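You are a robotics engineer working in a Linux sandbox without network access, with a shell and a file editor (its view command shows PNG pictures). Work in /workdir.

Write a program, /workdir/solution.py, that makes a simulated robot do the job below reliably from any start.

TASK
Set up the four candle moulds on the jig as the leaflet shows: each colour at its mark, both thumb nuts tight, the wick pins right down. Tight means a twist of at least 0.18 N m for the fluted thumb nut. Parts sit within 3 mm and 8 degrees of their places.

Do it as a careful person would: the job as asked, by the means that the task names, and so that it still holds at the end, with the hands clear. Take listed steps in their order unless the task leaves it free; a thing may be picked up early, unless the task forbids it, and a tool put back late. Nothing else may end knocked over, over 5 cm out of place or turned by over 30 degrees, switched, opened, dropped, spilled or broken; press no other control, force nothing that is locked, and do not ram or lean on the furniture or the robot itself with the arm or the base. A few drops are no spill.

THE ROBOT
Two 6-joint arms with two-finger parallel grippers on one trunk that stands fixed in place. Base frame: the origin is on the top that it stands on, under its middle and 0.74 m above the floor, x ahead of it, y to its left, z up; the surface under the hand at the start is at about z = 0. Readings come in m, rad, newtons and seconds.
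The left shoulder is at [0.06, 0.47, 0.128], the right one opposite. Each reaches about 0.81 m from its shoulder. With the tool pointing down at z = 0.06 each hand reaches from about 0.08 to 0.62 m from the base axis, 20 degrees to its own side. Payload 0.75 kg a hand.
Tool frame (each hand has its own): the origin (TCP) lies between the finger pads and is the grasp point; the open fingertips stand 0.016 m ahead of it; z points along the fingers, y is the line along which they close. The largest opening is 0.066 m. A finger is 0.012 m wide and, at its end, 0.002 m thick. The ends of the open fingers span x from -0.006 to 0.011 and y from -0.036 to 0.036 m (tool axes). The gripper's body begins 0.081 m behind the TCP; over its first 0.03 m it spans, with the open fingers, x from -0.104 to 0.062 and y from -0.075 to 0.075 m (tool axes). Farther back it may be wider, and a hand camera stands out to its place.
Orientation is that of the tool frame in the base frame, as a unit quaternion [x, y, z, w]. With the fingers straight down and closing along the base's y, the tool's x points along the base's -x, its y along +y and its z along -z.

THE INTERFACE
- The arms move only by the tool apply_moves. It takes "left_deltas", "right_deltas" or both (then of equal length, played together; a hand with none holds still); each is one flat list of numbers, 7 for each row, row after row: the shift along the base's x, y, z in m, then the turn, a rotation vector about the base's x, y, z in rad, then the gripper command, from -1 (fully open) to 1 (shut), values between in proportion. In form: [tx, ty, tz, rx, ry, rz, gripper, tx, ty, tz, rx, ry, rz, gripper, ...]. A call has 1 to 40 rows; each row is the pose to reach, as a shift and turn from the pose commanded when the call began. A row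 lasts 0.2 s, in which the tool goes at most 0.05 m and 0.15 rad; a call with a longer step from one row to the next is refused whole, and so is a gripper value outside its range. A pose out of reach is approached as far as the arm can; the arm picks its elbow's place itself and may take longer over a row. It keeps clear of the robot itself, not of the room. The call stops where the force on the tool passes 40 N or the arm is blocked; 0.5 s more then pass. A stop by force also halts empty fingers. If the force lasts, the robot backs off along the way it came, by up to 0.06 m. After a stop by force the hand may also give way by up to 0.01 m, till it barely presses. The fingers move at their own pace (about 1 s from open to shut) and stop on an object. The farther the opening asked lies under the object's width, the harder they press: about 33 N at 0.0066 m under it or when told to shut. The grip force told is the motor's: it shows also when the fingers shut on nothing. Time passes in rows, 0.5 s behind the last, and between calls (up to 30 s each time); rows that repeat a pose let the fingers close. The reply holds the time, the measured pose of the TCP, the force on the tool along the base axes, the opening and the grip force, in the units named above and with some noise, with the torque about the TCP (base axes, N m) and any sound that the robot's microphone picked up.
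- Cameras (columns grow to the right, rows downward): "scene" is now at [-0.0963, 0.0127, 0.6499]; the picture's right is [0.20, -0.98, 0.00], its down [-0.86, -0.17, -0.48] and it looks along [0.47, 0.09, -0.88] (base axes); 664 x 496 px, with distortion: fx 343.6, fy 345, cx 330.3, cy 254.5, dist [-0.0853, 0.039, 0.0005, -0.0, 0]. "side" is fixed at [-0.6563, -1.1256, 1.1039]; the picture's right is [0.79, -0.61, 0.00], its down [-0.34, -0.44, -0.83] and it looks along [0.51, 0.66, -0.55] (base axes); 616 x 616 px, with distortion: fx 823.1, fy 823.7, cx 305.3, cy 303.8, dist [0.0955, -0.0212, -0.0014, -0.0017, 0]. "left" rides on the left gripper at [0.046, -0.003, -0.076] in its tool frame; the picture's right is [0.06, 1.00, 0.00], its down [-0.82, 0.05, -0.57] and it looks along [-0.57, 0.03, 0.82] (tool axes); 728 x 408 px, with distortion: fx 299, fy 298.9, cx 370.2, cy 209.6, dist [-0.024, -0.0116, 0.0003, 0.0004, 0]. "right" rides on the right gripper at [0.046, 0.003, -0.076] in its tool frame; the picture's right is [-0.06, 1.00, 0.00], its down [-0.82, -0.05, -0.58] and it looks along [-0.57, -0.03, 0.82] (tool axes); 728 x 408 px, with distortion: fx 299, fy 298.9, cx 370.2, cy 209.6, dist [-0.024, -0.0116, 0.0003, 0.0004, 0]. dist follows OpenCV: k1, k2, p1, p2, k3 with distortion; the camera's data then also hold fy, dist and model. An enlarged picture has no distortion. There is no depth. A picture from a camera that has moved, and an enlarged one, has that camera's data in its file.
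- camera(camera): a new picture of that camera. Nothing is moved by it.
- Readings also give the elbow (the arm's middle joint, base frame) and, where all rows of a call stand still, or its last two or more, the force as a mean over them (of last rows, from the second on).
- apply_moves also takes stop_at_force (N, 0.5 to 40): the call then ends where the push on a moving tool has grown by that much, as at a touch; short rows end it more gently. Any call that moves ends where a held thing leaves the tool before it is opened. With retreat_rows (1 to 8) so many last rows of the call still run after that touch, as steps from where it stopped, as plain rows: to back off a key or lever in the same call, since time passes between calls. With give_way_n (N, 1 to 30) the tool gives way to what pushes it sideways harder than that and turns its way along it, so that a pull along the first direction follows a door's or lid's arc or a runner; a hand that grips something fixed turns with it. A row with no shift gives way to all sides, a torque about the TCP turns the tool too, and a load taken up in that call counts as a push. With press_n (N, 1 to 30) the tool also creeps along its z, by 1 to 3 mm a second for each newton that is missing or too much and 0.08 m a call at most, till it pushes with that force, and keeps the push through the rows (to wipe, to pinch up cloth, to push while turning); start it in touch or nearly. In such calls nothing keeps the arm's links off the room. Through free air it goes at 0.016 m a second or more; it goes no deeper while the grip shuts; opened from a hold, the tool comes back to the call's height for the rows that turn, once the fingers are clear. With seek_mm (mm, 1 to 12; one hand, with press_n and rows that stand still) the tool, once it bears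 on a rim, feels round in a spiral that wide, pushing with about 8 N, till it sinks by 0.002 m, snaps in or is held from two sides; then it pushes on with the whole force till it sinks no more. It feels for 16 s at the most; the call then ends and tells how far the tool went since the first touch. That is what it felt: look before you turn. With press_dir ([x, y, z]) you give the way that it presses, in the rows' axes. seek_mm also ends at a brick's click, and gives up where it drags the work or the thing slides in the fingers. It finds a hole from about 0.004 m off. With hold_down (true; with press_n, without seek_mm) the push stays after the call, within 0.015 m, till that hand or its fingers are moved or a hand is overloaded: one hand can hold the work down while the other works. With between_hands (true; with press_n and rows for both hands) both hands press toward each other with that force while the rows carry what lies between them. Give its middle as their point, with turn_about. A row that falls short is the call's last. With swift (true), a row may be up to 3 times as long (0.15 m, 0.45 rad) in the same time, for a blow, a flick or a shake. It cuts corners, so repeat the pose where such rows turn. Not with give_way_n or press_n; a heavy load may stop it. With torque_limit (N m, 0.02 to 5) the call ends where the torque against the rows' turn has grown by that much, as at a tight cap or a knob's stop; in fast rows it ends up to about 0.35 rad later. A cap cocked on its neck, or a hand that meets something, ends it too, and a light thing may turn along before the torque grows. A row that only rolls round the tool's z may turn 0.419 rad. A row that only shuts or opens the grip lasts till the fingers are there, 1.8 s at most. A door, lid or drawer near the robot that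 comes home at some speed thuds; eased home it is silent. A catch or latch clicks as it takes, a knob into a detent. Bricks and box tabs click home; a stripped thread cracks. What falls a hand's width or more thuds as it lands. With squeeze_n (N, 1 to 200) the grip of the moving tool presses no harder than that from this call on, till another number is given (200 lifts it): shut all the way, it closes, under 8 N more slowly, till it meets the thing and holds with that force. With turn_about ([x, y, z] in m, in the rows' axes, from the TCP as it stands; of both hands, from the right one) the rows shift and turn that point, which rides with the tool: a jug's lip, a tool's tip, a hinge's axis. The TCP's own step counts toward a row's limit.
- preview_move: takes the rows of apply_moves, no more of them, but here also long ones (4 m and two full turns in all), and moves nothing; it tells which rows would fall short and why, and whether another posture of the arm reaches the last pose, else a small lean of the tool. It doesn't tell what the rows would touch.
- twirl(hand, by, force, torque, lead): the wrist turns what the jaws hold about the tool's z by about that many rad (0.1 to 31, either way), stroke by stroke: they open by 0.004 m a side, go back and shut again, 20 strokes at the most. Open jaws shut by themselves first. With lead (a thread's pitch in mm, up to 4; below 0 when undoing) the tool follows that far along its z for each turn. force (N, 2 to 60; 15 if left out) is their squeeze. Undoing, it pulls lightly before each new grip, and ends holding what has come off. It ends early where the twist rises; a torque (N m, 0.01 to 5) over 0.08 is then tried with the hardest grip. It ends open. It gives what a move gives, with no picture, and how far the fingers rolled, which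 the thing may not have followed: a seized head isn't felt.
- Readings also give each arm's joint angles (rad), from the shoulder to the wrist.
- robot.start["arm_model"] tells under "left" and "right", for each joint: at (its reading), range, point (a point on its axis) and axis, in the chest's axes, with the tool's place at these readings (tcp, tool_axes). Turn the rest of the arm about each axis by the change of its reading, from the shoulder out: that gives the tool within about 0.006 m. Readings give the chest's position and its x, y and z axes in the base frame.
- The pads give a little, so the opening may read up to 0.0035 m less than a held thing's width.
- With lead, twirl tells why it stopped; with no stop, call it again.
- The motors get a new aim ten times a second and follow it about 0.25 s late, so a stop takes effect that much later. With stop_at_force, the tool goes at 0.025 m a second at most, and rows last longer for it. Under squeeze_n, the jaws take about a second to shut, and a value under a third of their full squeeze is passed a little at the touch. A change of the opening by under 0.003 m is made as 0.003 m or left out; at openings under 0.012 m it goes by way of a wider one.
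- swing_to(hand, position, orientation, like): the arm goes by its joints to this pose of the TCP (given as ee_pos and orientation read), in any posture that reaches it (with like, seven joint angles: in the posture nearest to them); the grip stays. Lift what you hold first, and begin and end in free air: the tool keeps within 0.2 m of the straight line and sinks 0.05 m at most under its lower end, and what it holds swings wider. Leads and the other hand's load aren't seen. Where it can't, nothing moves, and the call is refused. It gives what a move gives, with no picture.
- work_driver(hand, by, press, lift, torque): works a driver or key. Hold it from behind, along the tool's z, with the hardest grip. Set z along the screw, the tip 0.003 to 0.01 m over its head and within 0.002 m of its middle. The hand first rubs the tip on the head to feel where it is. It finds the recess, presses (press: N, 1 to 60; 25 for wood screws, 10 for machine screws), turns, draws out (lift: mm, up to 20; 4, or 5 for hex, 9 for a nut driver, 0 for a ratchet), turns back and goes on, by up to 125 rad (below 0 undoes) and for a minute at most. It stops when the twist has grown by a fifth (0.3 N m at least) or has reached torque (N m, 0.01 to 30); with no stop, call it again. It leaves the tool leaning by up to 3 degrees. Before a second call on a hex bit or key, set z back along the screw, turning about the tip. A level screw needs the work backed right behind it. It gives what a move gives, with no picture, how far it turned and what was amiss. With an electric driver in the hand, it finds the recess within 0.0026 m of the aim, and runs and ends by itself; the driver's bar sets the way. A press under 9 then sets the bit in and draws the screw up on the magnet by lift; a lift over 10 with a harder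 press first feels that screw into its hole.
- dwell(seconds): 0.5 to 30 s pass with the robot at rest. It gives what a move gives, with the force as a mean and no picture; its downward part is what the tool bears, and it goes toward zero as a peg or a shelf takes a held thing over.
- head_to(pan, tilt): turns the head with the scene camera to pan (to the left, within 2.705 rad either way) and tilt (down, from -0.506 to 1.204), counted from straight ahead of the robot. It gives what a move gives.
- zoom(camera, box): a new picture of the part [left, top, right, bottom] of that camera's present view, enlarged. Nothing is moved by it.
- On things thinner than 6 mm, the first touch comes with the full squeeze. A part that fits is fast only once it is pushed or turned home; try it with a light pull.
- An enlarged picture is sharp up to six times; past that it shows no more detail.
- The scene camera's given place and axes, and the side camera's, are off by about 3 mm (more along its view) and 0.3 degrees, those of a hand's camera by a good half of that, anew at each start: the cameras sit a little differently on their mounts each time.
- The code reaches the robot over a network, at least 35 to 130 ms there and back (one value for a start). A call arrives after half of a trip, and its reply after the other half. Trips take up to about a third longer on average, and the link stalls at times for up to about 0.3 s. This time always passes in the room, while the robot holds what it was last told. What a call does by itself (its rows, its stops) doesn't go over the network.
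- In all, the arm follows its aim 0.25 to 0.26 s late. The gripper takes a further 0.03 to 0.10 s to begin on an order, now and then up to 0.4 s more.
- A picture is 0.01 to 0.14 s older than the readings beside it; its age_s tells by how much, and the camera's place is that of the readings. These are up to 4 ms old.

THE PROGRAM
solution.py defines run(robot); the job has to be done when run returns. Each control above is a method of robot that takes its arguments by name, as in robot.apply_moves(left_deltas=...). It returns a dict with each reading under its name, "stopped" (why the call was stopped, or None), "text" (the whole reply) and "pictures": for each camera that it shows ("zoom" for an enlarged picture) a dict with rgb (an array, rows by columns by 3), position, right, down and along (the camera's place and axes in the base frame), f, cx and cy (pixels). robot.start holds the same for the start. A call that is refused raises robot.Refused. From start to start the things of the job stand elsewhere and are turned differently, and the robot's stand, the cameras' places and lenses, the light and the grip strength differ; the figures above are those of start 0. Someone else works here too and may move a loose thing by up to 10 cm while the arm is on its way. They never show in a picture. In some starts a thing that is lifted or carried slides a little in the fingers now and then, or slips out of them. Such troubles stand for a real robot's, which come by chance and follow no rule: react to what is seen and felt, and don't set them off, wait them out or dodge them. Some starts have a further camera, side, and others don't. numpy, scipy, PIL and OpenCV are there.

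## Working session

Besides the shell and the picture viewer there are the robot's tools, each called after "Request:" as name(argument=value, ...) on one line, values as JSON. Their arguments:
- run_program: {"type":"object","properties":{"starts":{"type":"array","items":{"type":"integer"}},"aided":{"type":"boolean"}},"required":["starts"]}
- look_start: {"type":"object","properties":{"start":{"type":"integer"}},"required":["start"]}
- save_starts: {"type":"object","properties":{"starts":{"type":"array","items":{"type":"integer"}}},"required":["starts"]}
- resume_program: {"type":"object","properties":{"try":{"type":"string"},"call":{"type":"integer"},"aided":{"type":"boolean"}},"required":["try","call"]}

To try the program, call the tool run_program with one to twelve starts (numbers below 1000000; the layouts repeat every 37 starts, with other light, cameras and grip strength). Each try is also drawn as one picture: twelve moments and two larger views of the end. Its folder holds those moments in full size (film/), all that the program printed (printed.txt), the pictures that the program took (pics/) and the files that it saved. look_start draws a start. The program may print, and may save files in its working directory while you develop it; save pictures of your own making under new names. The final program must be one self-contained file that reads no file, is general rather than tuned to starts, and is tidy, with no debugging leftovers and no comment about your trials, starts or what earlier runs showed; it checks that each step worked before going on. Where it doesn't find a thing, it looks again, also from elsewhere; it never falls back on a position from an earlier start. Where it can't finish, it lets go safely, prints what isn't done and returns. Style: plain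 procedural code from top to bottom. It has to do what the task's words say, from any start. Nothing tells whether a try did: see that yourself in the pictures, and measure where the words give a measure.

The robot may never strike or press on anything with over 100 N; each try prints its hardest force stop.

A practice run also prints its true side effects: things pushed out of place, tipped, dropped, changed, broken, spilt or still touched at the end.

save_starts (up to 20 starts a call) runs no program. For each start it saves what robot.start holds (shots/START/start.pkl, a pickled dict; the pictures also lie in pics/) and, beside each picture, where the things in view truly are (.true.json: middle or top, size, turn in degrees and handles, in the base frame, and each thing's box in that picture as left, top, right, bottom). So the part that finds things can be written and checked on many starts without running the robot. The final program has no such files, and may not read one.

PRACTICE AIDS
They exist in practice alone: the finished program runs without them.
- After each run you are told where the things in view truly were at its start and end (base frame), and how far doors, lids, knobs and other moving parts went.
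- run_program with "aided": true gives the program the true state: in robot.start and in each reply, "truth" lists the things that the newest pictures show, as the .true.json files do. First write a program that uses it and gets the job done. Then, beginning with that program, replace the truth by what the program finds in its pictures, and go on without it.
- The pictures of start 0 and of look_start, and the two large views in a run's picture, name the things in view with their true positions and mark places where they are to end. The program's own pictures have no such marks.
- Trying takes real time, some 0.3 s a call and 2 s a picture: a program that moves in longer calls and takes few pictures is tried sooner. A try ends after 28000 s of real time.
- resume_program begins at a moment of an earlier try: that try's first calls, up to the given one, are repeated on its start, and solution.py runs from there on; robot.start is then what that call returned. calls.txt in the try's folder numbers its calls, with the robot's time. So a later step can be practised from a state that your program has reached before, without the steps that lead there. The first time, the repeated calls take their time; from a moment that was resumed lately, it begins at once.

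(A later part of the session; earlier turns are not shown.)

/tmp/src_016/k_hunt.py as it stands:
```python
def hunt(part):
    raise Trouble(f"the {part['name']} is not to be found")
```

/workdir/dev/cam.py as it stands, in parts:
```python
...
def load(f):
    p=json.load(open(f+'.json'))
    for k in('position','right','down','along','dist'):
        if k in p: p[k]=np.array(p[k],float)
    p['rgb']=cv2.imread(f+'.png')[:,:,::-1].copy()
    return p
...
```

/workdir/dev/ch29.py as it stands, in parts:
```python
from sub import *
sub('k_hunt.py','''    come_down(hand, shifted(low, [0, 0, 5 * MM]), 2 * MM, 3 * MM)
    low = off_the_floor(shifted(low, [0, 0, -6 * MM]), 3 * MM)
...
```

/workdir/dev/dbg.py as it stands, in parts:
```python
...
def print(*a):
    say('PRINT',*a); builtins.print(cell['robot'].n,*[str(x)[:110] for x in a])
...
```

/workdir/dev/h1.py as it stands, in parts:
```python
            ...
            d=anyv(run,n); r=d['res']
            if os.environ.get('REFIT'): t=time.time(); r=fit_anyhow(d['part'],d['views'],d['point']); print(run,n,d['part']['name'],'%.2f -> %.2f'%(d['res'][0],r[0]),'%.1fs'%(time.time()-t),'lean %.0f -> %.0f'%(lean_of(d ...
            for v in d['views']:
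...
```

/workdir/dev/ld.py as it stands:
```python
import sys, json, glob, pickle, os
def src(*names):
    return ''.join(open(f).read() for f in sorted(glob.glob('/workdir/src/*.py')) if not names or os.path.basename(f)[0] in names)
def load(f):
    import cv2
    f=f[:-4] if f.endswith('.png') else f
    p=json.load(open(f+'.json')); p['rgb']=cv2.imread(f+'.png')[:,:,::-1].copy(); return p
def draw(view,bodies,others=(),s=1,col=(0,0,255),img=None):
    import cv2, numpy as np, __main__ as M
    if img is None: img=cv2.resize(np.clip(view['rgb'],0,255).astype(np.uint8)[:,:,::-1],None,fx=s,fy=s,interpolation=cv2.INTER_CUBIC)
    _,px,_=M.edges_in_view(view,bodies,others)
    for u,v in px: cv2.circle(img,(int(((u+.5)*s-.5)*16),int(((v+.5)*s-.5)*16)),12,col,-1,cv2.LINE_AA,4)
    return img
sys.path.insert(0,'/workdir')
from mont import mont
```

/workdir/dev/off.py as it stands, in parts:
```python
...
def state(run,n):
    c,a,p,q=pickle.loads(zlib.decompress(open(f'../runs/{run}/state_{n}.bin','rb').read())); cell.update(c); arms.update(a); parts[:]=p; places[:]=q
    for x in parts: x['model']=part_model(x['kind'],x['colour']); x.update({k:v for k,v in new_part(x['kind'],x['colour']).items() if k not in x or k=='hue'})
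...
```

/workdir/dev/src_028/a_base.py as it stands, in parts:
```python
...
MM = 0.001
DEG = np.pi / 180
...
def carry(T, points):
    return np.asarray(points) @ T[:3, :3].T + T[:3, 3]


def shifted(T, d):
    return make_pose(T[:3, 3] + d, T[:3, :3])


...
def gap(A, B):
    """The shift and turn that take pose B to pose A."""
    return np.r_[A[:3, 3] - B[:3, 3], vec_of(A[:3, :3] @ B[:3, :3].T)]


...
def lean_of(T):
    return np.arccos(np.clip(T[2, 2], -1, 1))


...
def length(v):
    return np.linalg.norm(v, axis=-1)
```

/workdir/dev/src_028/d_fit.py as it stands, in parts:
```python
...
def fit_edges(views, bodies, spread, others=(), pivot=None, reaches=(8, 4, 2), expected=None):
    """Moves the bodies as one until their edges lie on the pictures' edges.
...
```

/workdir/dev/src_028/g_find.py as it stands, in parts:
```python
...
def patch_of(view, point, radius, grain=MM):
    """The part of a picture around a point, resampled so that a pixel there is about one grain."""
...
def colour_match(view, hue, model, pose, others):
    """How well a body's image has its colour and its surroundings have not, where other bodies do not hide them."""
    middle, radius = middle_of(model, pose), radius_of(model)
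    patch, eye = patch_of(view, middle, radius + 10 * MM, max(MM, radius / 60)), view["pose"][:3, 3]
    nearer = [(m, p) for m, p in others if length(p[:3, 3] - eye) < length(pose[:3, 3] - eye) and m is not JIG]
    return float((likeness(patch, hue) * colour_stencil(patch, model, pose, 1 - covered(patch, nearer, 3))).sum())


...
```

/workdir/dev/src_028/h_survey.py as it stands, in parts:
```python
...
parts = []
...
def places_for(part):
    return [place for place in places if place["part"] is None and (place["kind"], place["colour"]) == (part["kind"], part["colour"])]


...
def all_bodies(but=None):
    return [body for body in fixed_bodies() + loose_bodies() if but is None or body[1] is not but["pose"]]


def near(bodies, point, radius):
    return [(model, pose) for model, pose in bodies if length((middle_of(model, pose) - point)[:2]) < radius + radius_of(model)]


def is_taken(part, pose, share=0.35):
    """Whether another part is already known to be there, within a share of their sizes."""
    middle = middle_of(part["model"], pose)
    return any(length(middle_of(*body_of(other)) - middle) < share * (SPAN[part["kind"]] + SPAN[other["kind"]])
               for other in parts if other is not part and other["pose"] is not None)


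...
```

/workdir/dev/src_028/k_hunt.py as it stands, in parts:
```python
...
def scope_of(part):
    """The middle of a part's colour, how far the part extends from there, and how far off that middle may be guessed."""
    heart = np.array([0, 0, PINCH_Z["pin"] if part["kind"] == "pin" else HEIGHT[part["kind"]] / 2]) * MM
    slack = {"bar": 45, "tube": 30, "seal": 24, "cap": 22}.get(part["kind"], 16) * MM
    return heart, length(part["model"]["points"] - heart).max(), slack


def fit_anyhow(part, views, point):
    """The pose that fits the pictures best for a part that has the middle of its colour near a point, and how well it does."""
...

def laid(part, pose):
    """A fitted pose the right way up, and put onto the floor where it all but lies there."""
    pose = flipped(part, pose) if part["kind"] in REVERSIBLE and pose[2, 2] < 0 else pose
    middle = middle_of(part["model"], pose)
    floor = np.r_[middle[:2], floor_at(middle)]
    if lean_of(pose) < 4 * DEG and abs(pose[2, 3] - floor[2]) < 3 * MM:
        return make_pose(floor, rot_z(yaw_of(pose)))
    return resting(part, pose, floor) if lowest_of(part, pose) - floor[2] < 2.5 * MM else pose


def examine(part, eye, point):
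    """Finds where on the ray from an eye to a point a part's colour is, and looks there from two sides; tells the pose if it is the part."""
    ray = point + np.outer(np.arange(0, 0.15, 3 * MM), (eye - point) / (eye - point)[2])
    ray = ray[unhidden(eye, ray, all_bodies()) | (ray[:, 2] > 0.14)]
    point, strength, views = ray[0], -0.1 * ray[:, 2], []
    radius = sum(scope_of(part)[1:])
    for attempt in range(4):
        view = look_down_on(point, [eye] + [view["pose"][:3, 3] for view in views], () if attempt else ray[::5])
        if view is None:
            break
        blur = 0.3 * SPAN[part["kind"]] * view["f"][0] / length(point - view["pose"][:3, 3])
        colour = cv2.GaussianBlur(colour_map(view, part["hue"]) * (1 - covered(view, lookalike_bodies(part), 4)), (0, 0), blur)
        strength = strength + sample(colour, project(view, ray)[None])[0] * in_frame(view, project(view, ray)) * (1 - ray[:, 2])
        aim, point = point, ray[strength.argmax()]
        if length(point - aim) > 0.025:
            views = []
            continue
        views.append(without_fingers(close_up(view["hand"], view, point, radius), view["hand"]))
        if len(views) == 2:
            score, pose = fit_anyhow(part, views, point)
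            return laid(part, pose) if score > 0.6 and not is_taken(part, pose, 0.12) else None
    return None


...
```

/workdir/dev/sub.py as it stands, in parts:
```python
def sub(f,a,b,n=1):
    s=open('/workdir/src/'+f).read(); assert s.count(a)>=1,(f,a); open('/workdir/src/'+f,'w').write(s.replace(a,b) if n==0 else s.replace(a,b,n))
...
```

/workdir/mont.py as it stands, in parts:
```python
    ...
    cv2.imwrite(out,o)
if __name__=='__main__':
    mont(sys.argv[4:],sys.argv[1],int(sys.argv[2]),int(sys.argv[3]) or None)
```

View /tmp/a.png

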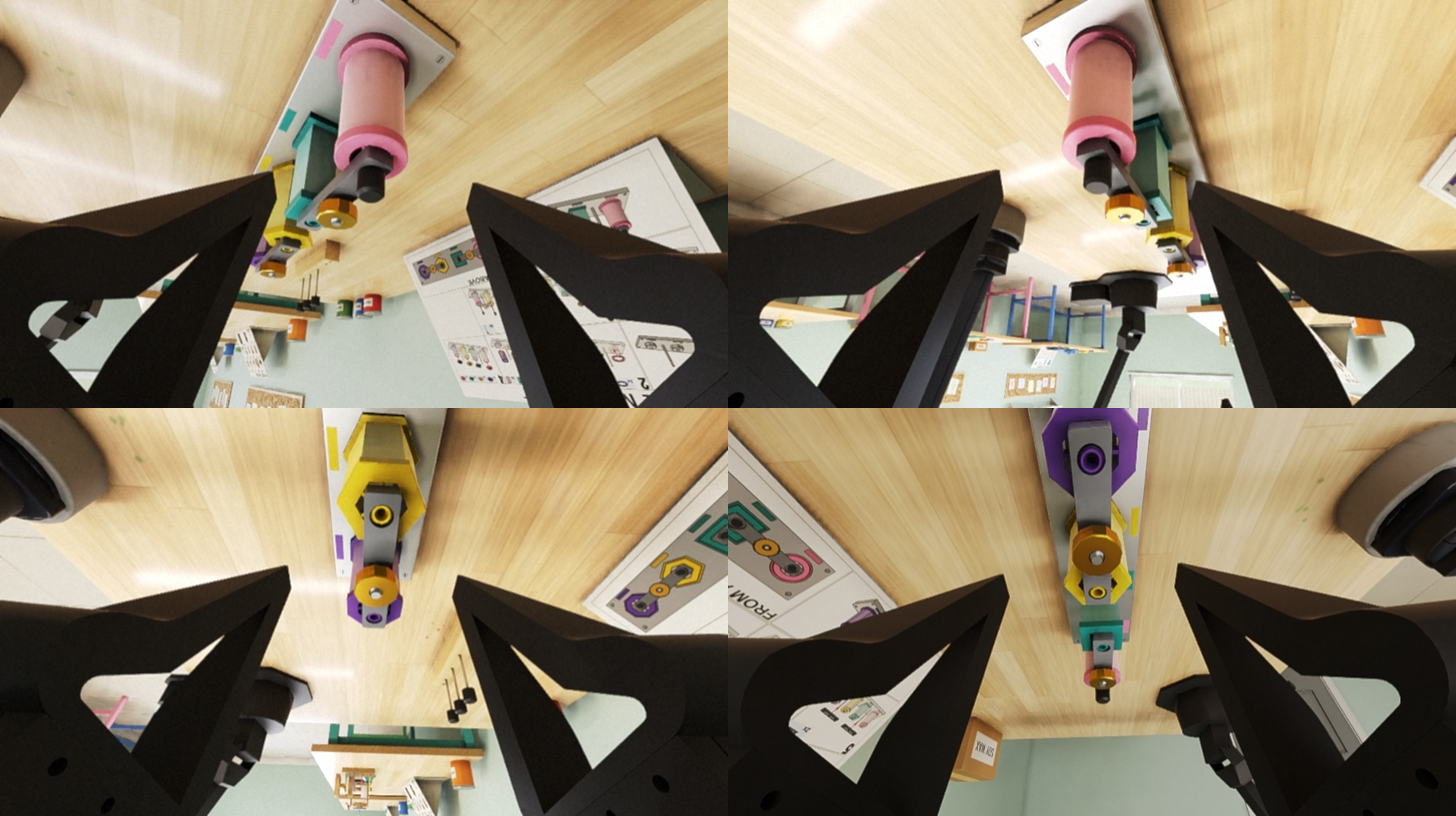

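```bash
cd /workdir/dev; grep -n -A12 'any_' dbg.py; cat ../src/g_find.py; cat sub.py
```

```text
58:    pickle.dump(dict(index=[p is part for p in parts].index(True),kind=part['kind'],colour=part['colour'],point=point,res=r,views=[dict({k:x for k,x in v.items() if k not in('rgb','cache')},jpg=cv2.imencode('.jpg',v['rgb'][:,:,::-1].astype(np.uint8),[cv2.IMWRITE_JPEG_QUALITY,95])[1]) for v in views]),open('any_%d.pkl'%cell['robot'].n,'wb')); save_state()
59-    return part['name'],float(r[0]),'point',point*1000,*desc(part,r[1])
60-watch('fit_anyhow',s_any); watch('examine',lambda r,ctx,part,eye,point:(part['name'],point*1000,*desc(part,r)))
61-watch('look_down_on',lambda r,ctx,point,eyes,*a:(point*1000,None if r is None else (r['hand'],r['pose'][:3,3]*1000)))
62-watch('hunt',lambda r,ctx,part:(part['name'],bool(part['seat']),*desc(part,part['pose'])))
63-watch('follow_shaft',lambda r,ctx,hand,*a:(float(r),gap(arms[hand]['grip'],ctx[hand][1])*U))
64-watch('high_side',lambda r,ctx,hand,view,part:(None if r is None else (r-part['pose'][:3,3])*1000,)); watch('push_down',lambda r,ctx,*a:(r,)); watch('press_pin',lambda r,ctx,*a:(r,))
65-watch('hover_over',lambda r,ctx,*a:(r[0],r[1][:3,3]*1000,'tilt',float(-np.arcsin(r[1][2,0])/DEG),'head',float(heading_of(r[1])/DEG)))
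66-_close_up=close_up
67-def close_up(camera,view,point,radius):
68-    v=_close_up(camera,view,point,radius); v['n']=cell['robot'].n; return v
69-DROP=[None]; _drive=drive; _travel=travel; INTRAVEL=[False]
70-def travel(hand,*a):
# ---------------------------------------------------------------- finding things in a picture

JIG = jig_model()
HUE = {"bar": "iron", "nut": "brass", "pin": "black"}
SPAN = {"seal": 54 * MM, "tube": 48 * MM, "cap": 48 * MM, "bar": 26 * MM, "nut": 30 * MM, "pin": 18 * MM, "jig": 90 * MM}


def ramp(x, zero, one):
    return np.clip((x - zero) / (one - zero), 0, 1)


def wood_of(view):
    """The table's colour in a picture (logarithms), which all other colours are measured from."""
    c = np.log(view["rgb"][::4, ::4].reshape(-1, 3) + 12)
    red, blue = c[:, 0] - c[:, 1], c[:, 2] - c[:, 1]
    wooden = (red > 0) & (red < 0.3) & (blue < -0.13) & (blue > -0.6) & (c[:, 1] > 4.6)
    return np.median(c[wooden], 0) if wooden.sum() > 100 else np.log([222, 200, 156])


def likeness(view, hue):
    """For each pixel, how well it has one of the kit's colours (0 to 1)."""
    if "tint" not in view["cache"]:
        c = np.log(cv2.GaussianBlur(view["rgb"], (0, 0), 0.8) + 12) - np.float32(view.setdefault("wood", wood_of(view)))
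        view["cache"]["tint"] = c[..., 0] - c[..., 1], c[..., 2] - c[..., 1], c.mean(2)
    red, blue, light = view["cache"]["tint"]
    if hue == "pink":
        return ramp(blue, 0.05, 0.15) * ramp(red, -0.01, 0.05) * ramp(blue - 1.2 * red, 0.3, 0.18) * ramp(light, -1.5, -1.1)
    if hue == "purple":
        return ramp(blue - 1.2 * red, 0.1, 0.22) * ramp(red, -0.01, 0.05) * ramp(light, -1.5, -1.1)
    if hue == "teal":
        return ramp(red, -0.11, -0.18) * ramp(blue, -0.08, 0.02)
    if hue == "deep teal":
        return ramp(red, -0.25, -0.45) * ramp(blue, -0.15, 0.0)
    if hue == "yellow":
        return ramp(-blue - 2 * red, 0.03, 0.15) * ramp(blue, -0.03, -0.1)
    if hue == "brass":
        return ramp(blue, -0.3, -0.5) * ramp(red, 0.1, 0.2)
    if hue == "steel":
        return ramp(blue, 0.04, 0.14) * ramp(np.abs(red + 0.42 * blue), 0.14, 0.08) * ramp(light, -1.4, -1.1)
    if hue == "iron":
        return likeness(view, "steel") * ramp(light, -0.1, -0.3)
    if hue == "black":
        return ramp(light, -0.6, -0.9) * ramp(blue, -0.25, -0.1) * ramp(np.abs(red), 0.3, 0.2)
    return ramp(np.abs(red - 0.02), 0.16, 0.1) * ramp(blue, 0.15, 0.1) * ramp(blue, -0.4, -0.3)


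def colour_map(view, hue):
    """Where a picture has a colour, leaving out the dark things that reach in from its border: those are the robot."""
    if "robot" not in view["cache"]:
        dark = (likeness(view, "black") + likeness(view, "iron") > 0.3).astype(np.uint8)
        labels = cv2.connectedComponents(cv2.morphologyEx(dark, cv2.MORPH_CLOSE, np.ones((3, 3))))[1]
        view["cache"]["robot"] = np.isin(labels, np.r_[labels[0], labels[-1], labels[:, 0], labels[:, -1]]) & (labels > 0)
    return likeness(view, hue) * ~(view["cache"]["robot"] & (hue in ("black", "iron")))


def level_map(view, image, centre, radius, z, cell_size):
    """An image laid on the level z around a centre, and the place of each of its cells."""
    steps = np.arange(-radius, radius + cell_size / 2, cell_size)
    grid = np.stack(np.meshgrid(centre[0] + steps, centre[1] + steps, [z], indexing="ij"), -1)[:, :, 0]
    pixels = project(view, grid)
    return sample(image, pixels) * in_frame(view, pixels, 0), grid


def front_at(y):
    """How far ahead the big things at the back of the table begin."""
    feet = cell.get("big things", np.zeros((0, 3)))
    feet = feet[feet[:, 2] == 0]
    front = np.full(400, np.inf)
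    np.minimum.at(front, np.rint(feet[:, 1] / 0.01).astype(int) + 200, feet[:, 0])
    return front[np.rint(np.clip(y, -1.9, 1.9) / 0.01).astype(int) + 200]


def likely_places(view, image, span, centre, radius, z, count, others=()):
    """The middles of the best patches of a size in an image of likeness, leaving out those that other bodies or the big things make."""
    flat, grid = level_map(view, image, centre, radius + span, z, 3 * MM)
    eye = view["pose"][:3, 3]
    behind = eye + (grid[flat > 0.1] - eye) * (eye[2] + 2 * MM) / (eye[2] - z)
    rays = np.linspace(grid[flat > 0.1], eye, 12)
    flat[flat > 0.1] *= unhidden(eye, behind, others) & (rays[..., 0] < front_at(rays[..., 1]) - 5 * MM).all(0)
    size = span / (3 * MM)
    contrast = cv2.GaussianBlur(flat, (0, 0), 0.4 * size) - 0.8 * cv2.GaussianBlur(flat, (0, 0), 0.9 * size)
    peaks = (contrast >= cv2.dilate(contrast, np.ones((int(size / 2) | 1,) * 2))) & (contrast > 0.03)
    peaks &= length(grid[..., :2] - centre[:2]) < radius
    return grid[peaks][np.argsort(-contrast[peaks])[:count]]


def close_up(camera, view, point, radius):
    """An enlarged picture of what lies around a point in a camera's present view."""
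    size = np.array(view["rgb"].shape[1::-1])
    half = size * np.clip(radius * view["f"][0] / carry(inverse(view["pose"]), point)[2] / size[1], 1 / 12, 0.49)
    middle = np.clip(project(view, point), half, size - half)
    picture = cell["robot"].zoom(camera=camera, box=np.r_[middle - half, middle + half].astype(int).tolist())["pictures"]["zoom"]
    return dict(make_view(picture, view["pose"]), wood=view.setdefault("wood", wood_of(view)))


def patch_of(view, point, radius, grain=MM):
    """The part of a picture around a point, resampled so that a pixel there is about one grain."""
    scale = carry(inverse(view["pose"]), point)[2] / view["f"][0] / grain
    half = int(radius / grain)
    offset = half - scale * project(view, point)
    source = view["rgb"] if scale > 0.6 else cv2.blur(view["rgb"], (int(1 / scale + 0.5),) * 2)
    rgb = cv2.warpAffine(source, np.c_[np.eye(2) * scale, offset], (2 * half + 1,) * 2, borderMode=cv2.BORDER_REPLICATE)
    return dict(view, rgb=rgb, f=view["f"] * scale, centre=view["centre"] * scale + offset, cache={},
                wood=view.setdefault("wood", wood_of(view)))


def covered(view, bodies, stride=2):
    """Which pixels of a picture the bodies cover."""
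    height, width = view["rgb"].shape[:2]
    pixels = np.stack(np.meshgrid(np.arange(0, width, stride), np.arange(0, height, stride)), -1)
    hidden = ~unhidden(view["pose"][:3, 3], onto_level(view, pixels, -2 * MM), bodies).reshape(pixels.shape[:2])
    return cv2.warpAffine(hidden.astype(np.float32), np.eye(2, 3) * stride, (width, height), borderMode=cv2.BORDER_REPLICATE)


def colour_stencil(view, model, pose, free=1.0):
    """Weights that are positive on a body's image and negative on a seam around it; of a pin, only the head is black."""
    inside = covered(view, [(dict(model, solids=model["solids"][:1]) if model["black"] else model, pose)])
    seam = (cv2.dilate(inside, np.ones((11, 11))) - cv2.dilate(inside, np.ones((3, 3)))) * free
    return inside * free / max((inside * free).sum(), 0.4 * inside.sum(), 1) - 0.6 * seam / max(seam.sum(), 1)


def slid_onto(patch, hue, model, pose, z, reach):
    """The body shifted over the level z to where its colour and its edges match best, and how well they do."""
    _, pixels, normals = edges_in_view(patch, [(model, pose)])
    stencil = np.zeros(patch["rgb"].shape, np.float32)
    stencil[..., 0] = colour_stencil(patch, model, pose)
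    np.add.at(stencil[..., 1:], tuple(np.rint(pixels[:, ::-1]).astype(int).T), 1.5 * doubled(normals) / max(len(pixels), 20))
    image = np.dstack([likeness(patch, hue), edge_energy(patch, 1.3)]).astype(np.float32)
    score = cv2.matchTemplate(image, stencil[reach:-reach, reach:-reach], cv2.TM_CCORR)
    shift = np.array(np.unravel_index(score.argmax(), score.shape))[::-1] - reach
    middle = np.array(patch["rgb"].shape[:2]) // 2
    a, b = onto_level(patch, [middle, middle + shift], z)
    return score.max(), shifted(pose, b - a)


def middle_of(model, pose):
    return carry(pose, (model["points"].min(0) + model["points"].max(0)) / 2)


def radius_of(model):
    return length(np.ptp(model["points"], axis=0)) / 2


def colour_match(view, hue, model, pose, others):
    """How well a body's image has its colour and its surroundings have not, where other bodies do not hide them."""
    middle, radius = middle_of(model, pose), radius_of(model)
    patch, eye = patch_of(view, middle, radius + 10 * MM, max(MM, radius / 60)), view["pose"][:3, 3]
    nearer = [(m, p) for m, p in others if length(p[:3, 3] - eye) < length(pose[:3, 3] - eye) and m is not JIG]
    return float((likeness(patch, hue) * colour_stencil(patch, model, pose, 1 - covered(patch, nearer, 3))).sum())


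def spot(view, kind, hue, model, stances, centre, radius, others=(), loose=(1.5 * MM, 0.5 * DEG), count=6):
    """The places within a radius where a thing may be, in one of the stances, as (score, pose), best first.

    loose tells how far its height and its lean may differ from the stance's.
    """
    z = np.mean([middle_of(model, stance)[2] for stance in stances])
    grain = max(MM, radius_of(model) / 70)
    guesses, found = [], []
    for place in [np.r_[centre[:2], z], *likely_places(view, colour_map(view, hue), SPAN[kind], centre, radius, z, count, others)]:
        reach = int((8 * MM + 0.35 * radius_of(model)) / grain)
        patch = patch_of(view, place, radius_of(model) + (reach + 5) * grain, grain)
        starts = [shifted(stance, (place - middle_of(model, stance)) * [1, 1, 0]) for stance in stances]
        guesses.append(max((slid_onto(patch, hue, model, pose, z, reach) for pose in starts), key=lambda guess: guess[0]))
    for rough, pose in sorted(guesses, key=lambda guess: -guess[0]):
        middle = middle_of(model, pose)
        if rough > 0.35 and len(found) < 5 and all(length(middle_of(model, other) - middle) > 4 * MM for _, other in found):
            coarse = 2.5 * grain * view["f"][0] / length(middle - view["pose"][:3, 3])
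            motion, share, _ = fit_edges([view], [(model, pose)], [4 * MM, 4 * MM, loose[0], loose[1], loose[1], 8 * DEG], others,
                                         middle, (max(4, 1.5 * coarse), max(3, coarse), 3, 2, 2))
            found.append((share * max(colour_match(view, hue, model, motion @ pose, others), 0) ** 0.5, motion @ pose))
    return sorted(found, key=lambda fit: -fit[0])


def period_of(part):
    """The least turn about its axis that leaves a part the same; nothing for a round one."""
    sides = {"bar": 2, "nut": 12, "pin": 0}.get(part["kind"], SIDES.get(part["colour"]))
    return 2 * np.pi / sides if sides else 0.0


def like(part, pose, model_pose):
    """Of the poses in which a part looks the same as in this one, that which is nearest to the model pose."""
    turn, period = yaw_of(inverse(pose) @ model_pose), period_of(part)
    return spun(pose, turn - wrap(turn, period) if period else turn)


def flipped(part, pose):
    """The part upside down in the same space."""
    return pose @ make_pose([0, 0, HEIGHT[part["kind"]] * MM], np.diag([1.0, -1, -1]))


def lowest_of(part, pose):
    return carry(pose, part["model"]["points"])[:, 2].min() - 0.4 * MM


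def resting(part, pose, point):
    """The pose shifted so that the part rests on a level with its middle over a point of that level."""
    return shifted(pose, point - np.r_[middle_of(part["model"], pose)[:2], lowest_of(part, pose)])


def turned_stances(stance, period, step):
    return [make_pose([0, 0, 0], rot_z(yaw)) @ stance for yaw in np.linspace(0, period, max(1, round(period / step)), False)]


def upright_stances(part):
    """A part standing on the table."""
    return turned_stances(np.eye(4), period_of(part), (9 if part["kind"] == "bar" else 15) * DEG)


def lying_stances(part):
    """A tube on its side."""
    return turned_stances(make_pose([0, 0, (BORE[part["colour"]] + 3.3) * MM], rot_y(90 * DEG)), np.pi, 12 * DEG)


def new_part(kind, colour=None):
    return {"kind": kind, "colour": colour, "name": f"{colour} {kind}" if colour else kind, "model": part_model(kind, colour),
            "hue": "deep teal" if colour == "teal" and kind != "tube" else HUE.get(kind, colour),
            "pose": None, "last seen": None, "seat": None, "stopovers": 0, "mishaps": 0, "hunts": 0}


def spot_part(view, part, stances, centre, radius, others=(), **options):
    return spot(view, part["kind"], part["hue"], part["model"], stances, centre, radius, others, **options)


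def largest_patch(mask):
    labels = cv2.connectedComponents(mask.astype(np.uint8), connectivity=4)[1]
    return labels == np.bincount(labels[labels > 0], minlength=1).argmax()


def big_things(view, beyond):
    """Points on the leaflet, the box, the tins and the wall: the feet of all that is large and not table."""
    strange = (1 - likeness(view, "wood")) * (1 - likeness(view, "black"))
    flat, grid = level_map(view, strange, np.array([beyond + 0.1, 0.1]), 0.9, 0.0, 4 * MM)
    table = largest_patch(cv2.morphologyEx((flat < 0.5).astype(np.uint8), cv2.MORPH_OPEN, np.ones((3, 3))))
    mask = largest_patch(cv2.morphologyEx((~table).astype(np.uint8), cv2.MORPH_OPEN, np.ones((23, 37))) * (grid[..., 0] > beyond))
    feet = grid[(np.cumsum(mask, 0) == 1) & mask][::2]
    return np.vstack([feet + [0.15 * z, 0, z] for z in np.arange(0.0, 0.26, 0.015)])


def sub(f,a,b,n=1):
    s=open('/workdir/src/'+f).read(); assert s.count(a)>=1,(f,a); open('/workdir/src/'+f,'w').write(s.replace(a,b) if n==0 else s.replace(a,b,n))
def cut(f,start,end,new):
    s=open('/workdir/src/'+f).read(); i=s.index(start); j=s.index(end,i+1) if end else len(s); open('/workdir/src/'+f,'w').write(s[:i]+new+s[j:])
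```

```bash
cd /workdir/dev; cat ../src/d_fit.py; ls ../runs | sed 's/_.*//' | sort | uniq -c; df -h /workdir | tail -1
```

```text
# ---------------------------------------------------------------- pictures and model fitting

def make_view(picture, pose=None):
    """A picture with its lens and its camera's pose, which is the one read unless another is given."""
    u, _, vt = np.linalg.svd(np.c_[picture["right"], picture["down"], picture["along"]])
    read = make_pose(picture["position"], u @ vt)
    return {"rgb": np.asarray(picture["rgb"], np.float32), "read": read, "pose": read if pose is None else pose,
            "f": np.array([picture["f"], picture.get("fy", picture["f"])]),
            "centre": np.array([picture["cx"], picture["cy"]]),
            "dist": np.array(picture.get("dist", np.zeros(5)), float), "cache": {}}


def project(view, points):
    """Pixels of points of the base frame; those behind the camera land far outside the picture."""
    local = carry(inverse(view["pose"]), points)
    xy = local[..., :2] / np.maximum(local[..., 2:], 1e-4)
    x, y = xy[..., 0], xy[..., 1]
    r2 = np.minimum(x * x + y * y, 3.0)
    k1, k2, p1, p2 = view["dist"][:4]
    s = 1 + k1 * r2 + k2 * r2 * r2
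    bent = np.stack([x * s + 2 * p1 * x * y + p2 * (r2 + 2 * x * x), y * s + p1 * (r2 + 2 * y * y) + 2 * p2 * x * y], -1)
    return bent * view["f"] + view["centre"]


def onto_level(view, pixels, z):
    """Where the rays through these pixels meet the level z."""
    K = np.array([[view["f"][0], 0, view["centre"][0]], [0, view["f"][1], view["centre"][1]], [0, 0, 1]])
    xy = cv2.undistortPoints(np.array(pixels, float).reshape(-1, 1, 2), K, view["dist"])[:, 0]
    rays = np.c_[xy, np.ones(len(xy))] @ view["pose"][:3, :3].T
    eye = view["pose"][:3, 3]
    return eye + rays * (z - eye[2]) / np.minimum(rays[:, 2:], -1e-3)


def in_frame(view, pixels, margin=3):
    size = np.array(view["rgb"].shape[1::-1])
    return ((pixels > margin) & (pixels < size - 1 - margin)).all(-1)


def span_inside(planes, points, rays):
    """The stretch of each ray (0 at its point, 1 at the eye) that lies inside a convex body."""
    rate = rays @ planes[:, :3].T
    t = (planes[:, 3] - points @ planes[:, :3].T) / np.where(np.abs(rate) < 1e-12, 1e-12, rate)
    return np.where(rate < -1e-12, t, -9).max(1), np.where(rate >= -1e-12, t, 9).min(1)


def unhidden(eye, points, bodies):
    """Which points the eye sees past the bodies, each a (model, pose)."""
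    seen = np.ones(len(points), bool)
    for model, pose in bodies:
        back = inverse(pose)
        for planes, hole in model["solids"]:
            index = np.flatnonzero(seen)
            local = carry(back, points[index])
            rays = carry(back, eye) - local
            first, last = span_inside(planes, local, rays)
            first = np.maximum(first, 0)
            blocked = (first < last) & (last < 1)
            if hole is not None and blocked.any():
                into, out = span_inside(hole, local, rays)
                blocked &= (into > first) | (out < last)
            seen[index[blocked]] = False
    return seen


def outline(model, pose, eye):
    """Points and tangents of a model's edges in the base frame, with its cylinders' outlines as the eye sees them."""
    points, tangents = [model["points"]], [model["tangents"]]
    local = carry(inverse(pose), eye)
    for x, y, r, z0, z1 in model["barrels"]:
        toward = np.arctan2(local[1] - y, local[0] - x)
        spread = np.arccos(min(1, r / max(1e-6, np.hypot(local[0] - x, local[1] - y))))
        count = max(2, int((z1 - z0) / (2.17 * MM)))
        z = z0 + (z1 - z0) * (np.arange(count) + 0.75) / (count + 0.5)
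        for a in (toward - spread, toward + spread):
            points.append(np.c_[np.full(count, x + r * np.cos(a)), np.full(count, y + r * np.sin(a)), z])
            tangents.append(np.tile([0, 0, 1.0], (count, 1)))
    return carry(pose, np.vstack(points)), np.vstack(tangents) @ pose[:3, :3].T


def showing(model, pose, eye):
    """The edges that make a step in a picture: of a black thing, only those that have no more of it behind them."""
    points, tangents = outline(model, pose, eye)
    shows = unhidden(eye, 2 * points - eye, [(model, pose)] if model["black"] else [])
    return points[shows], tangents[shows]


def edges_in_view(view, bodies, others=()):
    """The visible edge points of the bodies: in space, in pixels, and their normals in the picture."""
    eye = view["pose"][:3, 3]
    points, tangents = map(np.vstack, zip(*(showing(model, pose, eye) for model, pose in bodies)))
    index = np.flatnonzero(in_frame(view, project(view, points)))
    index = index[unhidden(eye, points[index], list(bodies) + list(others))]
    points = points[index]
    pixels = project(view, points)
    along = project(view, points + 1e-4 * tangents[index]) - pixels
    along /= length(along)[:, None] + 1e-12
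    return points, pixels, np.c_[-along[:, 1], along[:, 0]]


def smoothed(view, sigma):
    if sigma not in view["cache"]:
        view["cache"][sigma] = cv2.GaussianBlur(40 * np.log(view["rgb"] + 40), (0, 0), sigma)
    return view["cache"][sigma]


def sample(image, pixels):
    return cv2.remap(image, pixels.astype(np.float32), None, cv2.INTER_LINEAR, borderMode=cv2.BORDER_REPLICATE)


def edge_peaks(view, pixels, normals, reach):
    """Across each edge point, the places (px) and the strengths of the colour steps within reach."""
    offsets = np.arange(-np.ceil(reach) - 2, np.ceil(reach) + 2.5)
    across = pixels[:, None] + offsets[None, :, None] * normals[:, None]
    along = np.c_[normals[:, 1], -normals[:, 0]][:, None]
    profile = sum(sample(smoothed(view, 0.8), across + k * along) for k in (-2, -1, 0, 1, 2)) / 5
    step = length(profile[:, 2:] - profile[:, :-2]) / 2
    a, b, c = step[:, :-2], step[:, 1:-1], step[:, 2:]
    peak = (b >= a) & (b > c)
    place = offsets[2:-2] + np.where(peak, 0.5 * (a - c) / np.minimum(a - 2 * b + c, -1e-6), 0)
    return place, np.where(peak, b * b / (b * b + 1.2 ** 2), 0)


def pixel_rates(view, points, normals, pivot):
    """How far each edge point moves along its normal (px) for each shift of its body and turn about the pivot."""
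    here = project(view, points)
    rate = np.stack([((project(view, points + 1e-5 * e) - here) * normals).sum(1) for e in np.eye(3)], 1) / 1e-5
    return np.c_[rate, np.cross(points - pivot, rate)]


def fit_edges(views, bodies, spread, others=(), pivot=None, reaches=(8, 4, 2), expected=None):
    """Moves the bodies as one until their edges lie on the pictures' edges.

    spread gives how far they may be off (shift, then turn about the pivot) from where they are, or from where the
    motion expected puts them. Returns the motion, the share of edge points that found an edge, and the covariance.
    """
    pivot = bodies[0][1][:3, 3] if pivot is None else pivot
    prior = np.diag(1 / np.square(spread)) if np.ndim(spread) == 1 else np.linalg.inv(spread)
    anchor = make_pose(pivot) if expected is None else expected @ make_pose(pivot)
    motion, share, weight = np.eye(4), 0.0, prior
    for reach in reaches:
        moved = [(model, motion @ pose) for model, pose in bodies]
        found = [edges_in_view(view, moved, others) for view in views]
        found = [(view,) + f for view, f in zip(views, found) if len(f[0]) > 3]
        if not found:
            return motion, 0.0, np.linalg.inv(prior)
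        centre = carry(motion, pivot)
        J = np.vstack([pixel_rates(view, points, normals, centre) for view, points, _, normals in found])
        peaks = [edge_peaks(view, pixels, normals, reach) for view, _, pixels, normals in found]
        place, strength = np.vstack([p[0] for p in peaks]), np.vstack([p[1] for p in peaks])
        off, x = gap(motion @ make_pose(pivot), anchor), np.zeros(6)
        for width in np.geomspace(reach / 2, max(0.6, reach / 5), 6):
            fit = strength * np.exp(-0.5 * np.square((place - (J @ x)[:, None]) / width))
            w = fit.sum(1) / (fit.sum(1) + 0.25) / max(1.0, width) ** 2 / 4
            aim = (fit * place).sum(1) / (fit.sum(1) + 1e-9)
            weight = J.T @ (J * w[:, None]) + prior
            x = np.linalg.solve(weight, J.T @ (w * aim) - prior @ off)
        share = np.mean(((np.abs(place - (J @ x)[:, None]) < 1.2) * strength).max(1) > 0.25)
        motion = nudged(motion, x, centre)
    return motion, share, np.linalg.inv(weight)


def evidence(view, body, others=()):
    """How much of a body's edges (px) lies on clear edges of the picture, less half of what does not."""
    _, pixels, normals = edges_in_view(view, [body], others)
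    if len(pixels) < 4:
        return 0.0
    stretch = np.minimum(cKDTree(pixels).query(pixels, 2)[0][:, 1], 8)
    place, strength = edge_peaks(view, pixels, normals, 2)
    return float(stretch @ (1.5 * (np.exp(-0.5 * np.square(place / 1.2)) * strength).max(1) - 0.5))


def edge_energy(view, sigma, faint=False):
    """For each pixel, its colour gradient as a doubled-angle vector that saturates at clear edges, or at all above the grain."""
    if (sigma, faint) not in view["cache"]:
        image = smoothed(view, sigma)
        gx, gy = cv2.Sobel(image, -1, 1, 0, scale=sigma / 8), cv2.Sobel(image, -1, 0, 1, scale=sigma / 8)
        xx, yy, xy = (gx * gx).sum(2), (gy * gy).sum(2), (gx * gy).sum(2)
        least = 15 * np.median(xx + yy) + 1e-3 if faint else 2.5 ** 2
        view["cache"][sigma, faint] = np.dstack([xx - yy, 2 * xy]) / (xx + yy + least)[..., None]
    return view["cache"][sigma, faint]


def doubled(normals):
    return np.stack([normals[..., 0] ** 2 - normals[..., 1] ** 2, 2 * normals[..., 0] * normals[..., 1]], -1).astype(np.float32)


def best_shift(view, pixels, normals, reach, sigma):
    """The shift in the picture (px, up to reach) that lays these edge points best on edges, and how well."""
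    energy = np.pad(edge_energy(view, sigma), ((reach, reach), (reach, reach), (0, 0)))
    stride, size = max(1, int(sigma)), 2 * reach + 1
    score = np.zeros(energy[:size:stride, :size:stride, 0].shape, np.float32)
    for (u, v), d in zip(np.rint(pixels).astype(int), doubled(normals)):
        score += np.maximum(energy[v:v + size:stride, u:u + size:stride] @ d, 0)
    row, column = np.unravel_index(score.argmax(), score.shape)
    return np.array([column, row]) * stride - reach, score.max() / max(len(pixels), 20)


      1 002
      1 003
      3 004
      4 005
     12 006
      2 007
      2 008
      3 009
      1 010
      3 011
      3 012
      4 013
      1 014
      1 015
     12 016
      2 017
     12 018
      1 019
     12 020
     12 021
     12 022
     12 023
      1 024
     12 025
      1 026
      1 027
     12 028
/dev/vda        252G  5.2G   76G   7% /
```

```bash
cd /workdir/dev; cat > x1.py <<'E'
from off import *
import sys
def anyload(f):
    d=pickle.load(open(f,'rb')); run=f.split('/')[2]; n=int(f.split('_')[-1][:-4]); state(run,n)
    vs=[dict(v,rgb=cv2.imdecode(v['jpg'],1)[:,:,::-1].astype(np.float32),cache={}) for v in d['views']]
    return parts[d['index']],vs,d['point'],d['res']
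if __name__=='__main__':
  for f in sorted(glob.glob('../runs/02[1-8]_*/any_*.pkl')):
    try: part,views,point,res=anyload(f)
    except Exception as e: print(f,'skip',e); continue
    model,hue,others=part['model'],part['hue'],near(all_bodies(),point,0.15)
    heart,extent,slack=scope_of(part); grain=np.clip(extent/60,0.7*MM,1.1*MM)
    for place in places_for(part):
        if length(carry(place['pose'],heart)-point)<slack+15*MM:
            patches=[patch_of(view,point,extent+slack,grain/2) for view in views]
            pose=place['pose']
            pose=fit_edges(patches,[(model,pose)],[1*MM,1*MM,3*MM,DEG,DEG,3*DEG],others,carry(pose,heart),(6,4,3,3))[0]@pose
            fits=[fit_edges([patch],[(model,pose)],[1.5*MM]*3+[DEG]*3,others,carry(pose,heart),(4,2,2)) for patch in patches]
            col=[colour_match(patch,hue,model,fit[0]@pose,others) for patch,fit in zip(patches,fits)]
            col2=[colour_match(patch,hue,model,fit[0]@pose,[]) for patch,fit in zip(patches,fits)]
            print(f[8:],part['name'],'was %.2f'%res[0],'lean %.0f'%(lean_of(res[1])/DEG),'z %.0f'%((res[1]-place['pose'])[2,3]*1000),'| dist %.0f'%(length(carry(place['pose'],heart)-point)*1000),'share',np.array([x[1] for x in fits]),'col',np.array(col),np.array(col2),'off',(gap(pose,place['pose'])*U).round(1))
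E
python3 x1.py
```

```text
021_start14/any_915.pkl nut was 0.96 lean 1 z 8 | dist 12 share [0.33 0.45] col [0.42 0.35] [0.42 0.35] off [ 0.   0.3 -1.5 -0.7  0.1 -0.6]
021_start2/any_1007.pkl nut was 0.91 lean 1 z 1 | dist 12 share [0.75 0.67] col [0.08 0.06] [0.74 0.78] off [-0.8 -0.5  0.8  0.3  0.1 -0. ]
021_start2/any_1042.pkl nut was 0.92 lean 1 z 1 | dist 12 share [0.8  0.74] col [0.74 0.77] [0.74 0.77] off [-0.8 -0.5  0.9  0.6 -0.   1. ]
021_start2/any_832.pkl nut was 0.93 lean 1 z 1 | dist 12 share [0.7  0.71] col [0.08 0.78] [0.75 0.78] off [-0.8 -0.5  0.8  0.4  0.  -0.5]
021_start2/any_866.pkl nut was 0.91 lean 1 z 1 | dist 12 share [0.7  0.74] col [0.08 0.06] [0.75 0.77] off [-0.7 -0.5  0.9  0.5 -0.1  0.2]
021_start2/any_902.pkl nut was 0.92 lean 1 z 1 | dist 12 share [0.77 0.67] col [0.08 0.07] [0.75 0.78] off [-0.7 -0.5  0.9  0.5 -0.   1.6]
021_start2/any_938.pkl nut was 0.92 lean 1 z 1 | dist 12 share [0.73 0.69] col [0.08 0.05] [0.74 0.78] off [-0.7 -0.5  0.9  0.5 -0.1  0.4]
021_start2/any_971.pkl nut was 0.92 lean 1 z 1 | dist 12 share [0.87 0.57] col [0.08 0.06] [0.75 0.78] off [-0.6 -0.4  0.8  0.4  0.1  1.2]
022_start47/any_123.pkl purple seal was 0.00 lean 81 z 18 | dist 12 share [0.17 0.17] col [-0.01 -0.  ] [-0.01 -0.  ] off [ 0.3 -0.5  0.6  0.1  0.1 -0.4]
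022_start55/any_730.pkl nut was 0.07 lean 82 z -18 | dist 31 share [0.38 0.22] col [0. 0.] [0. 0.] off [-0.4  0.1 -2.  -0.  -0.2 -0.7]
022_start55/any_853.pkl nut was 0.08 lean 101 z -52 | dist 31 share [0.35 0.12] col [0. 0.] [0. 0.] off [-0.6 -0.3 -0.3 -0.  -0.3 -1.2]
023_start86/any_610.pkl bar was 0.46 lean 91 z 0 | dist 17 share [0.37 0.36] col [0.03 0.03] [0.03 0.03] off [ 0.4 -0.4 -1.3  0.4 -0.2 -0.6]
025_start111/any_534.pkl purple cap was 0.86 lean 0 z 1 | dist 9 share [0.9  0.82] col [0.86 0.71] [0.86 0.71] off [-0.6 -0.6  0.9  0.  -0.2  2.2]
025_start112/any_586.pkl bar was 0.43 lean 61 z -40 | dist 46 share [0.41 0.48] col [ 0.04 -0.06] [ 0.02 -0.06] off [ 0.8  0.1 -1.7  0.7 -0.3 -0.6]
025_start114/any_244.pkl teal tube was 0.93 lean 8 z -2 | dist 9 share [0.18 0.19] col [0.37 0.15] [0.37 0.15] off [ 0.5 -0.1  2.7  1.2 -0.4  0. ]
025_start117/any_597.pkl bar was 0.40 lean 105 z -38 | dist 25 share [0.46 0.48] col [0.15 0.11] [0.1  0.07] off [-0.   0.8 -0.   0.2 -0.1  0.1]
025_start117/any_648.pkl bar was 0.45 lean 92 z -40 | dist 42 share [0.3  0.42] col [0.05 0.09] [0.05 0.06] off [ 0.   0.2 -0.5  0.3 -0.1  1.6]
025_start120/any_828.pkl nut was 0.00 lean 31 z 31 | dist 12 share [0.2  0.23] col [-0.  0.] [-0.  0.] off [ 0.2 -0.3  0.2  0.  -0.   0.2]
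025_start127/any_576.pkl bar was 0.57 lean 89 z -27 | dist 44 share [0.24 0.34] col [0.03 0.02] [0.03 0.01] off [ 0.4 -0.1 -0.9 -0.3  0.1 -0.1]
025_start127/any_641.pkl bar was 0.54 lean 89 z -24 | dist 44 share [0.23 0.34] col [0.03 0.02] [0.03 0.01] off [ 0.6 -0.2 -0.9 -0.4  0.3 -0.3]
025_start128/any_1098.pkl pin was 0.02 lean 75 z 55 | dist 9 share [0.19 0.48] col [0.01 0.  ] [ 0.02 -0.01] off [ 0.  -0.4  2.6 -0.1 -0.   0. ]
025_start130/any_349.pkl teal tube was 0.31 lean 88 z 4 | dist 27 share [0.37 0.22] col [ 0.19 -0.01] [ 0.19 -0.01] off [-1.  -2.5  0.6 -1.7 -0.1 -1.2]
028_start153/any_1027.pkl pin was 0.56 lean 105 z 96 | dist 21 share [0.55 0.43] col [-0.09 -0.04] [-0.03  0.02] off [ 0.7 -2.3  3.3 -1.1 -0.9 -0. ]
028_start153/any_1203.pkl pin was 0.46 lean 98 z 93 | dist 21 share [0.55 0.3 ] col [-0.08 -0.  ] [-0.02  0.05] off [-0.4  0.6  2.  -0.  -0.4  0. ]
028_start153/any_1260.pkl pin was 0.47 lean 78 z 60 | dist 9 share [0.31 0.44] col [0. 0.] [ 0.01 -0.01] off [-0.5  0.1  2.6  0.   0.   0. ]
028_start153/any_1344.pkl pin was 0.17 lean 59 z 33 | dist 9 share [0.27 0.23] col [-0.01  0.  ] [ 0.01 -0.05] off [ 0.8  0.2  1.   0.   0.  -0. ]
028_start153/any_1374.pkl pin was 0.47 lean 91 z 68 | dist 21 share [0.52 0.35] col [-0.12 -0.  ] [-0.    0.05] off [-1.2  0.7  2.1  0.   0.1  0. ]
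028_start153/any_254.pkl pink tube was 0.38 lean 91 z -3 | dist 40 share [0.14 0.22] col [ 0.11 -0.06] [ 0.11 -0.06] off [-0.3  1.3  0.6 -0.1  0.6  0. ]
028_start159/any_1430.pkl pin was 0.60 lean 16 z 3 | dist 6 share [0.85 0.83] col [0.9  0.22] [0.79 0.57] off [ 1.1  0.3 -0.9 -0.1 -0.1 -0. ]
028_start159/any_1450.pkl pin was 0.48 lean 105 z 111 | dist 7 share [0.82 0.91] col [-0.1   0.35] [0.78 0.7 ] off [ 0.4  0.6 -1.4  0.2  0.1 -0. ]
028_start159/any_1487.pkl pin was 0.48 lean 91 z 86 | dist 9 share [0.23 0.15] col [-0.  0.] [-0.01  0.07] off [ 0.4  0.1  1.9  0.   0.  -0. ]
028_start159/any_369.pkl yellow tube was 0.09 lean 18 z -16 | dist 34 share [0.25 0.26] col [ 0.07 -0.04] [ 0.07 -0.04] off [ 0.1 -0.9 -0.5 -0.5 -0.1  0. ]
```

```bash
cd /workdir/dev; python3 - <<'E'
from sub import *
sub('k_hunt.py','''def laid(part, pose):''','''def fit_in_mould(part, views, point):
    """The pose of a pin that has dropped into a mould near a point, where little but its head shows, and how well it fits."""
    model, others, best = part["model"], near(all_bodies(), point, 0.15), (0, None)
    heart, extent, slack = scope_of(part)
    patches = [patch_of(view, point, 2 * slack, 0.35 * MM) for view in views]
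    for place, rise in itertools.product(places_for(part), np.array([0, 6, 12]) * MM):
        pose = shifted(place["pose"], [0, 0, rise])
        if length(carry(pose, heart) - point) < slack:
            pose = fit_edges(patches, [(model, pose)], [MM, MM, 3 * MM, DEG, DEG, DEG], others, carry(pose, heart), (10, 6, 4, 3))[0] @ pose
            fits = [fit_edges([patch], [(model, pose)], [1.5 * MM] * 3 + [DEG] * 3, others, carry(pose, heart), (6, 4, 2)) for patch in patches]
            black = all(colour_match(view, part["hue"], model, fit[0] @ pose, []) > 0.4 for view, fit in zip(views, fits))
            best = max(best, (np.mean([fit[1] for fit in fits]) * black, pose), key=lambda fit: fit[0])
    return best


def laid(part, pose):''')
sub('k_hunt.py','''            score, pose = fit_anyhow(part, views, point)
            return laid(part, pose) if score > 0.6 and not is_taken(part, pose, 0.12) else None
''','''            score, pose = fit_in_mould(part, views, point) if part["kind"] == "pin" else (0, None)
            score, pose = (score, pose) if score > 0.66 else fit_anyhow(part, views, point)
            return laid(part, pose) if score > (0.66 if part["kind"] == "pin" else 0.6) and not is_taken(part, pose, 0.12) else None
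''')
E
cat > x2.py <<'E'
from x1 import *
for f in sorted(glob.glob('../runs/02[1-8]_*/any_*.pkl')):
    if pickle.load(open(f,'rb'))['kind']!='pin': continue
    part,views,point,res=anyload(f)
    s,p=fit_in_mould(part,views,point)
    print(f[8:],'was %.2f'%res[0],'lean %.0f'%(lean_of(res[1])/DEG),point*1000,'| %.2f'%s, None if p is None else (p[:3,3]*1000,lean_of(p)/DEG))
E
python3 x2.py
```

```text
025_start111/any_1113.pkl was 0.92 lean 85 [ 312.5  -146.18    8.  ] | 0.00 None
025_start112/any_1113.pkl was 0.79 lean 119 [ 356.95 -235.33   11.  ] | 0.00 None
025_start112/any_1185.pkl was 0.85 lean 85 [120.18 -69.2    8.  ] | 0.00 None
025_start114/any_1032.pkl was 0.94 lean 4 [ 375.93 -376.85  101.  ] | 0.00 None
025_start121/any_1038.pkl was 0.70 lean 87 [468.85  83.03   8.  ] | 0.00 None
025_start124/any_1019.pkl was 0.74 lean 85 [ 304.98 -138.59    8.  ] | 0.00 None
025_start125/any_1232.pkl was 0.75 lean 85 [ 313.76 -219.65    8.  ] | 0.00 None
025_start125/any_1310.pkl was 0.75 lean 85 [ 320.77 -218.64   11.  ] | 0.00 None
025_start125/any_1354.pkl was 0.89 lean 85 [116.68 -79.31   8.  ] | 0.00 None
025_start127/any_1308.pkl was 0.91 lean 2 [244.53  11.16 137.  ] | 0.00 None
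025_start128/any_1098.pkl was 0.02 lean 75 [287.7  130.82 113.  ] | 0.00 None
025_start128/any_1119.pkl was 0.84 lean 85 [147.11 122.82   5.  ] | 0.00 None
028_start150/any_1002.pkl was 0.74 lean 87 [ 284.51 -651.73    8.  ] | 0.00 None
028_start152/any_1084.pkl was 0.69 lean 85 [ 325.33 -190.36   11.  ] | 0.00 None
028_start153/any_1027.pkl was 0.56 lean 105 [ 280.   -129.04  104.  ] | 0.00 None
028_start153/any_1034.pkl was 0.06 lean 11 [284.65 -71.1  119.  ] | 0.00 None
028_start153/any_1045.pkl was 0.65 lean 90 [ 446.29 -314.19    5.  ] | 0.00 None
028_start153/any_1203.pkl was 0.46 lean 98 [ 280.11 -126.7   104.  ] | 0.00 None
028_start153/any_1212.pkl was 0.86 lean 15 [281.51 -34.58 113.  ] | 0.00 None
028_start153/any_1260.pkl was 0.47 lean 78 [290.28 -40.19 113.  ] | 0.00 None
028_start153/any_1282.pkl was 0.05 lean 13 [284.77 -71.23 119.  ] | 0.00 None
028_start153/any_1290.pkl was 0.94 lean 10 [ 278.55 -130.28  110.  ] | 0.00 None
028_start153/any_1344.pkl was 0.17 lean 59 [ 290.23 -130.19  113.  ] | 0.00 None
028_start153/any_1366.pkl was 0.49 lean 27 [278.4  -70.14 128.  ] | 0.00 None
028_start153/any_1374.pkl was 0.47 lean 91 [ 280.09 -129.23  104.  ] | 0.00 None
028_start153/any_1401.pkl was 0.41 lean 2 [295.96 -86.61 131.  ] | 0.00 None
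028_start153/any_1425.pkl was 0.56 lean 87 [341.62 -35.42   8.  ] | 0.00 None
028_start154/any_1196.pkl was 0.70 lean 84 [342.59 -84.21   8.  ] | 0.00 None
028_start155/any_1127.pkl was 0.79 lean 85 [ 287.04 -228.31   11.  ] | 0.00 None
028_start155/any_1241.pkl was 0.89 lean 85 [145.5  -41.25   8.  ] | 0.00 None
028_start156/any_1171.pkl was 0.94 lean 4 [ 369.53 -347.24  104.  ] | 0.00 None
028_start159/any_1430.pkl was 0.60 lean 16 [288.67 177.25 116.  ] | 0.73 (array([289.89, 177.19,  20.92]), np.float64(0.17634604985730226))
028_start159/any_1450.pkl was 0.48 lean 105 [291.06 178.35 116.  ] | 0.85 (array([289.49, 178.19,  20.63]), np.float64(0.3559045932313668))
028_start159/any_1460.pkl was 0.82 lean 76 [283.24 -20.64 113.  ] | 0.00 None
028_start159/any_1487.pkl was 0.48 lean 91 [286.91 -78.75 113.  ] | 0.00 None
028_start160/any_1060.pkl was 0.89 lean 84 [430.81 -60.99  11.  ] | 0.00 None
028_start166/any_1096.pkl was 0.85 lean 85 [ 457.24 -281.61   11.  ] | 0.00 None
028_start167/any_1131.pkl was 0.73 lean 85 [ 370.53 -265.25    8.  ] | 0.00 None
```

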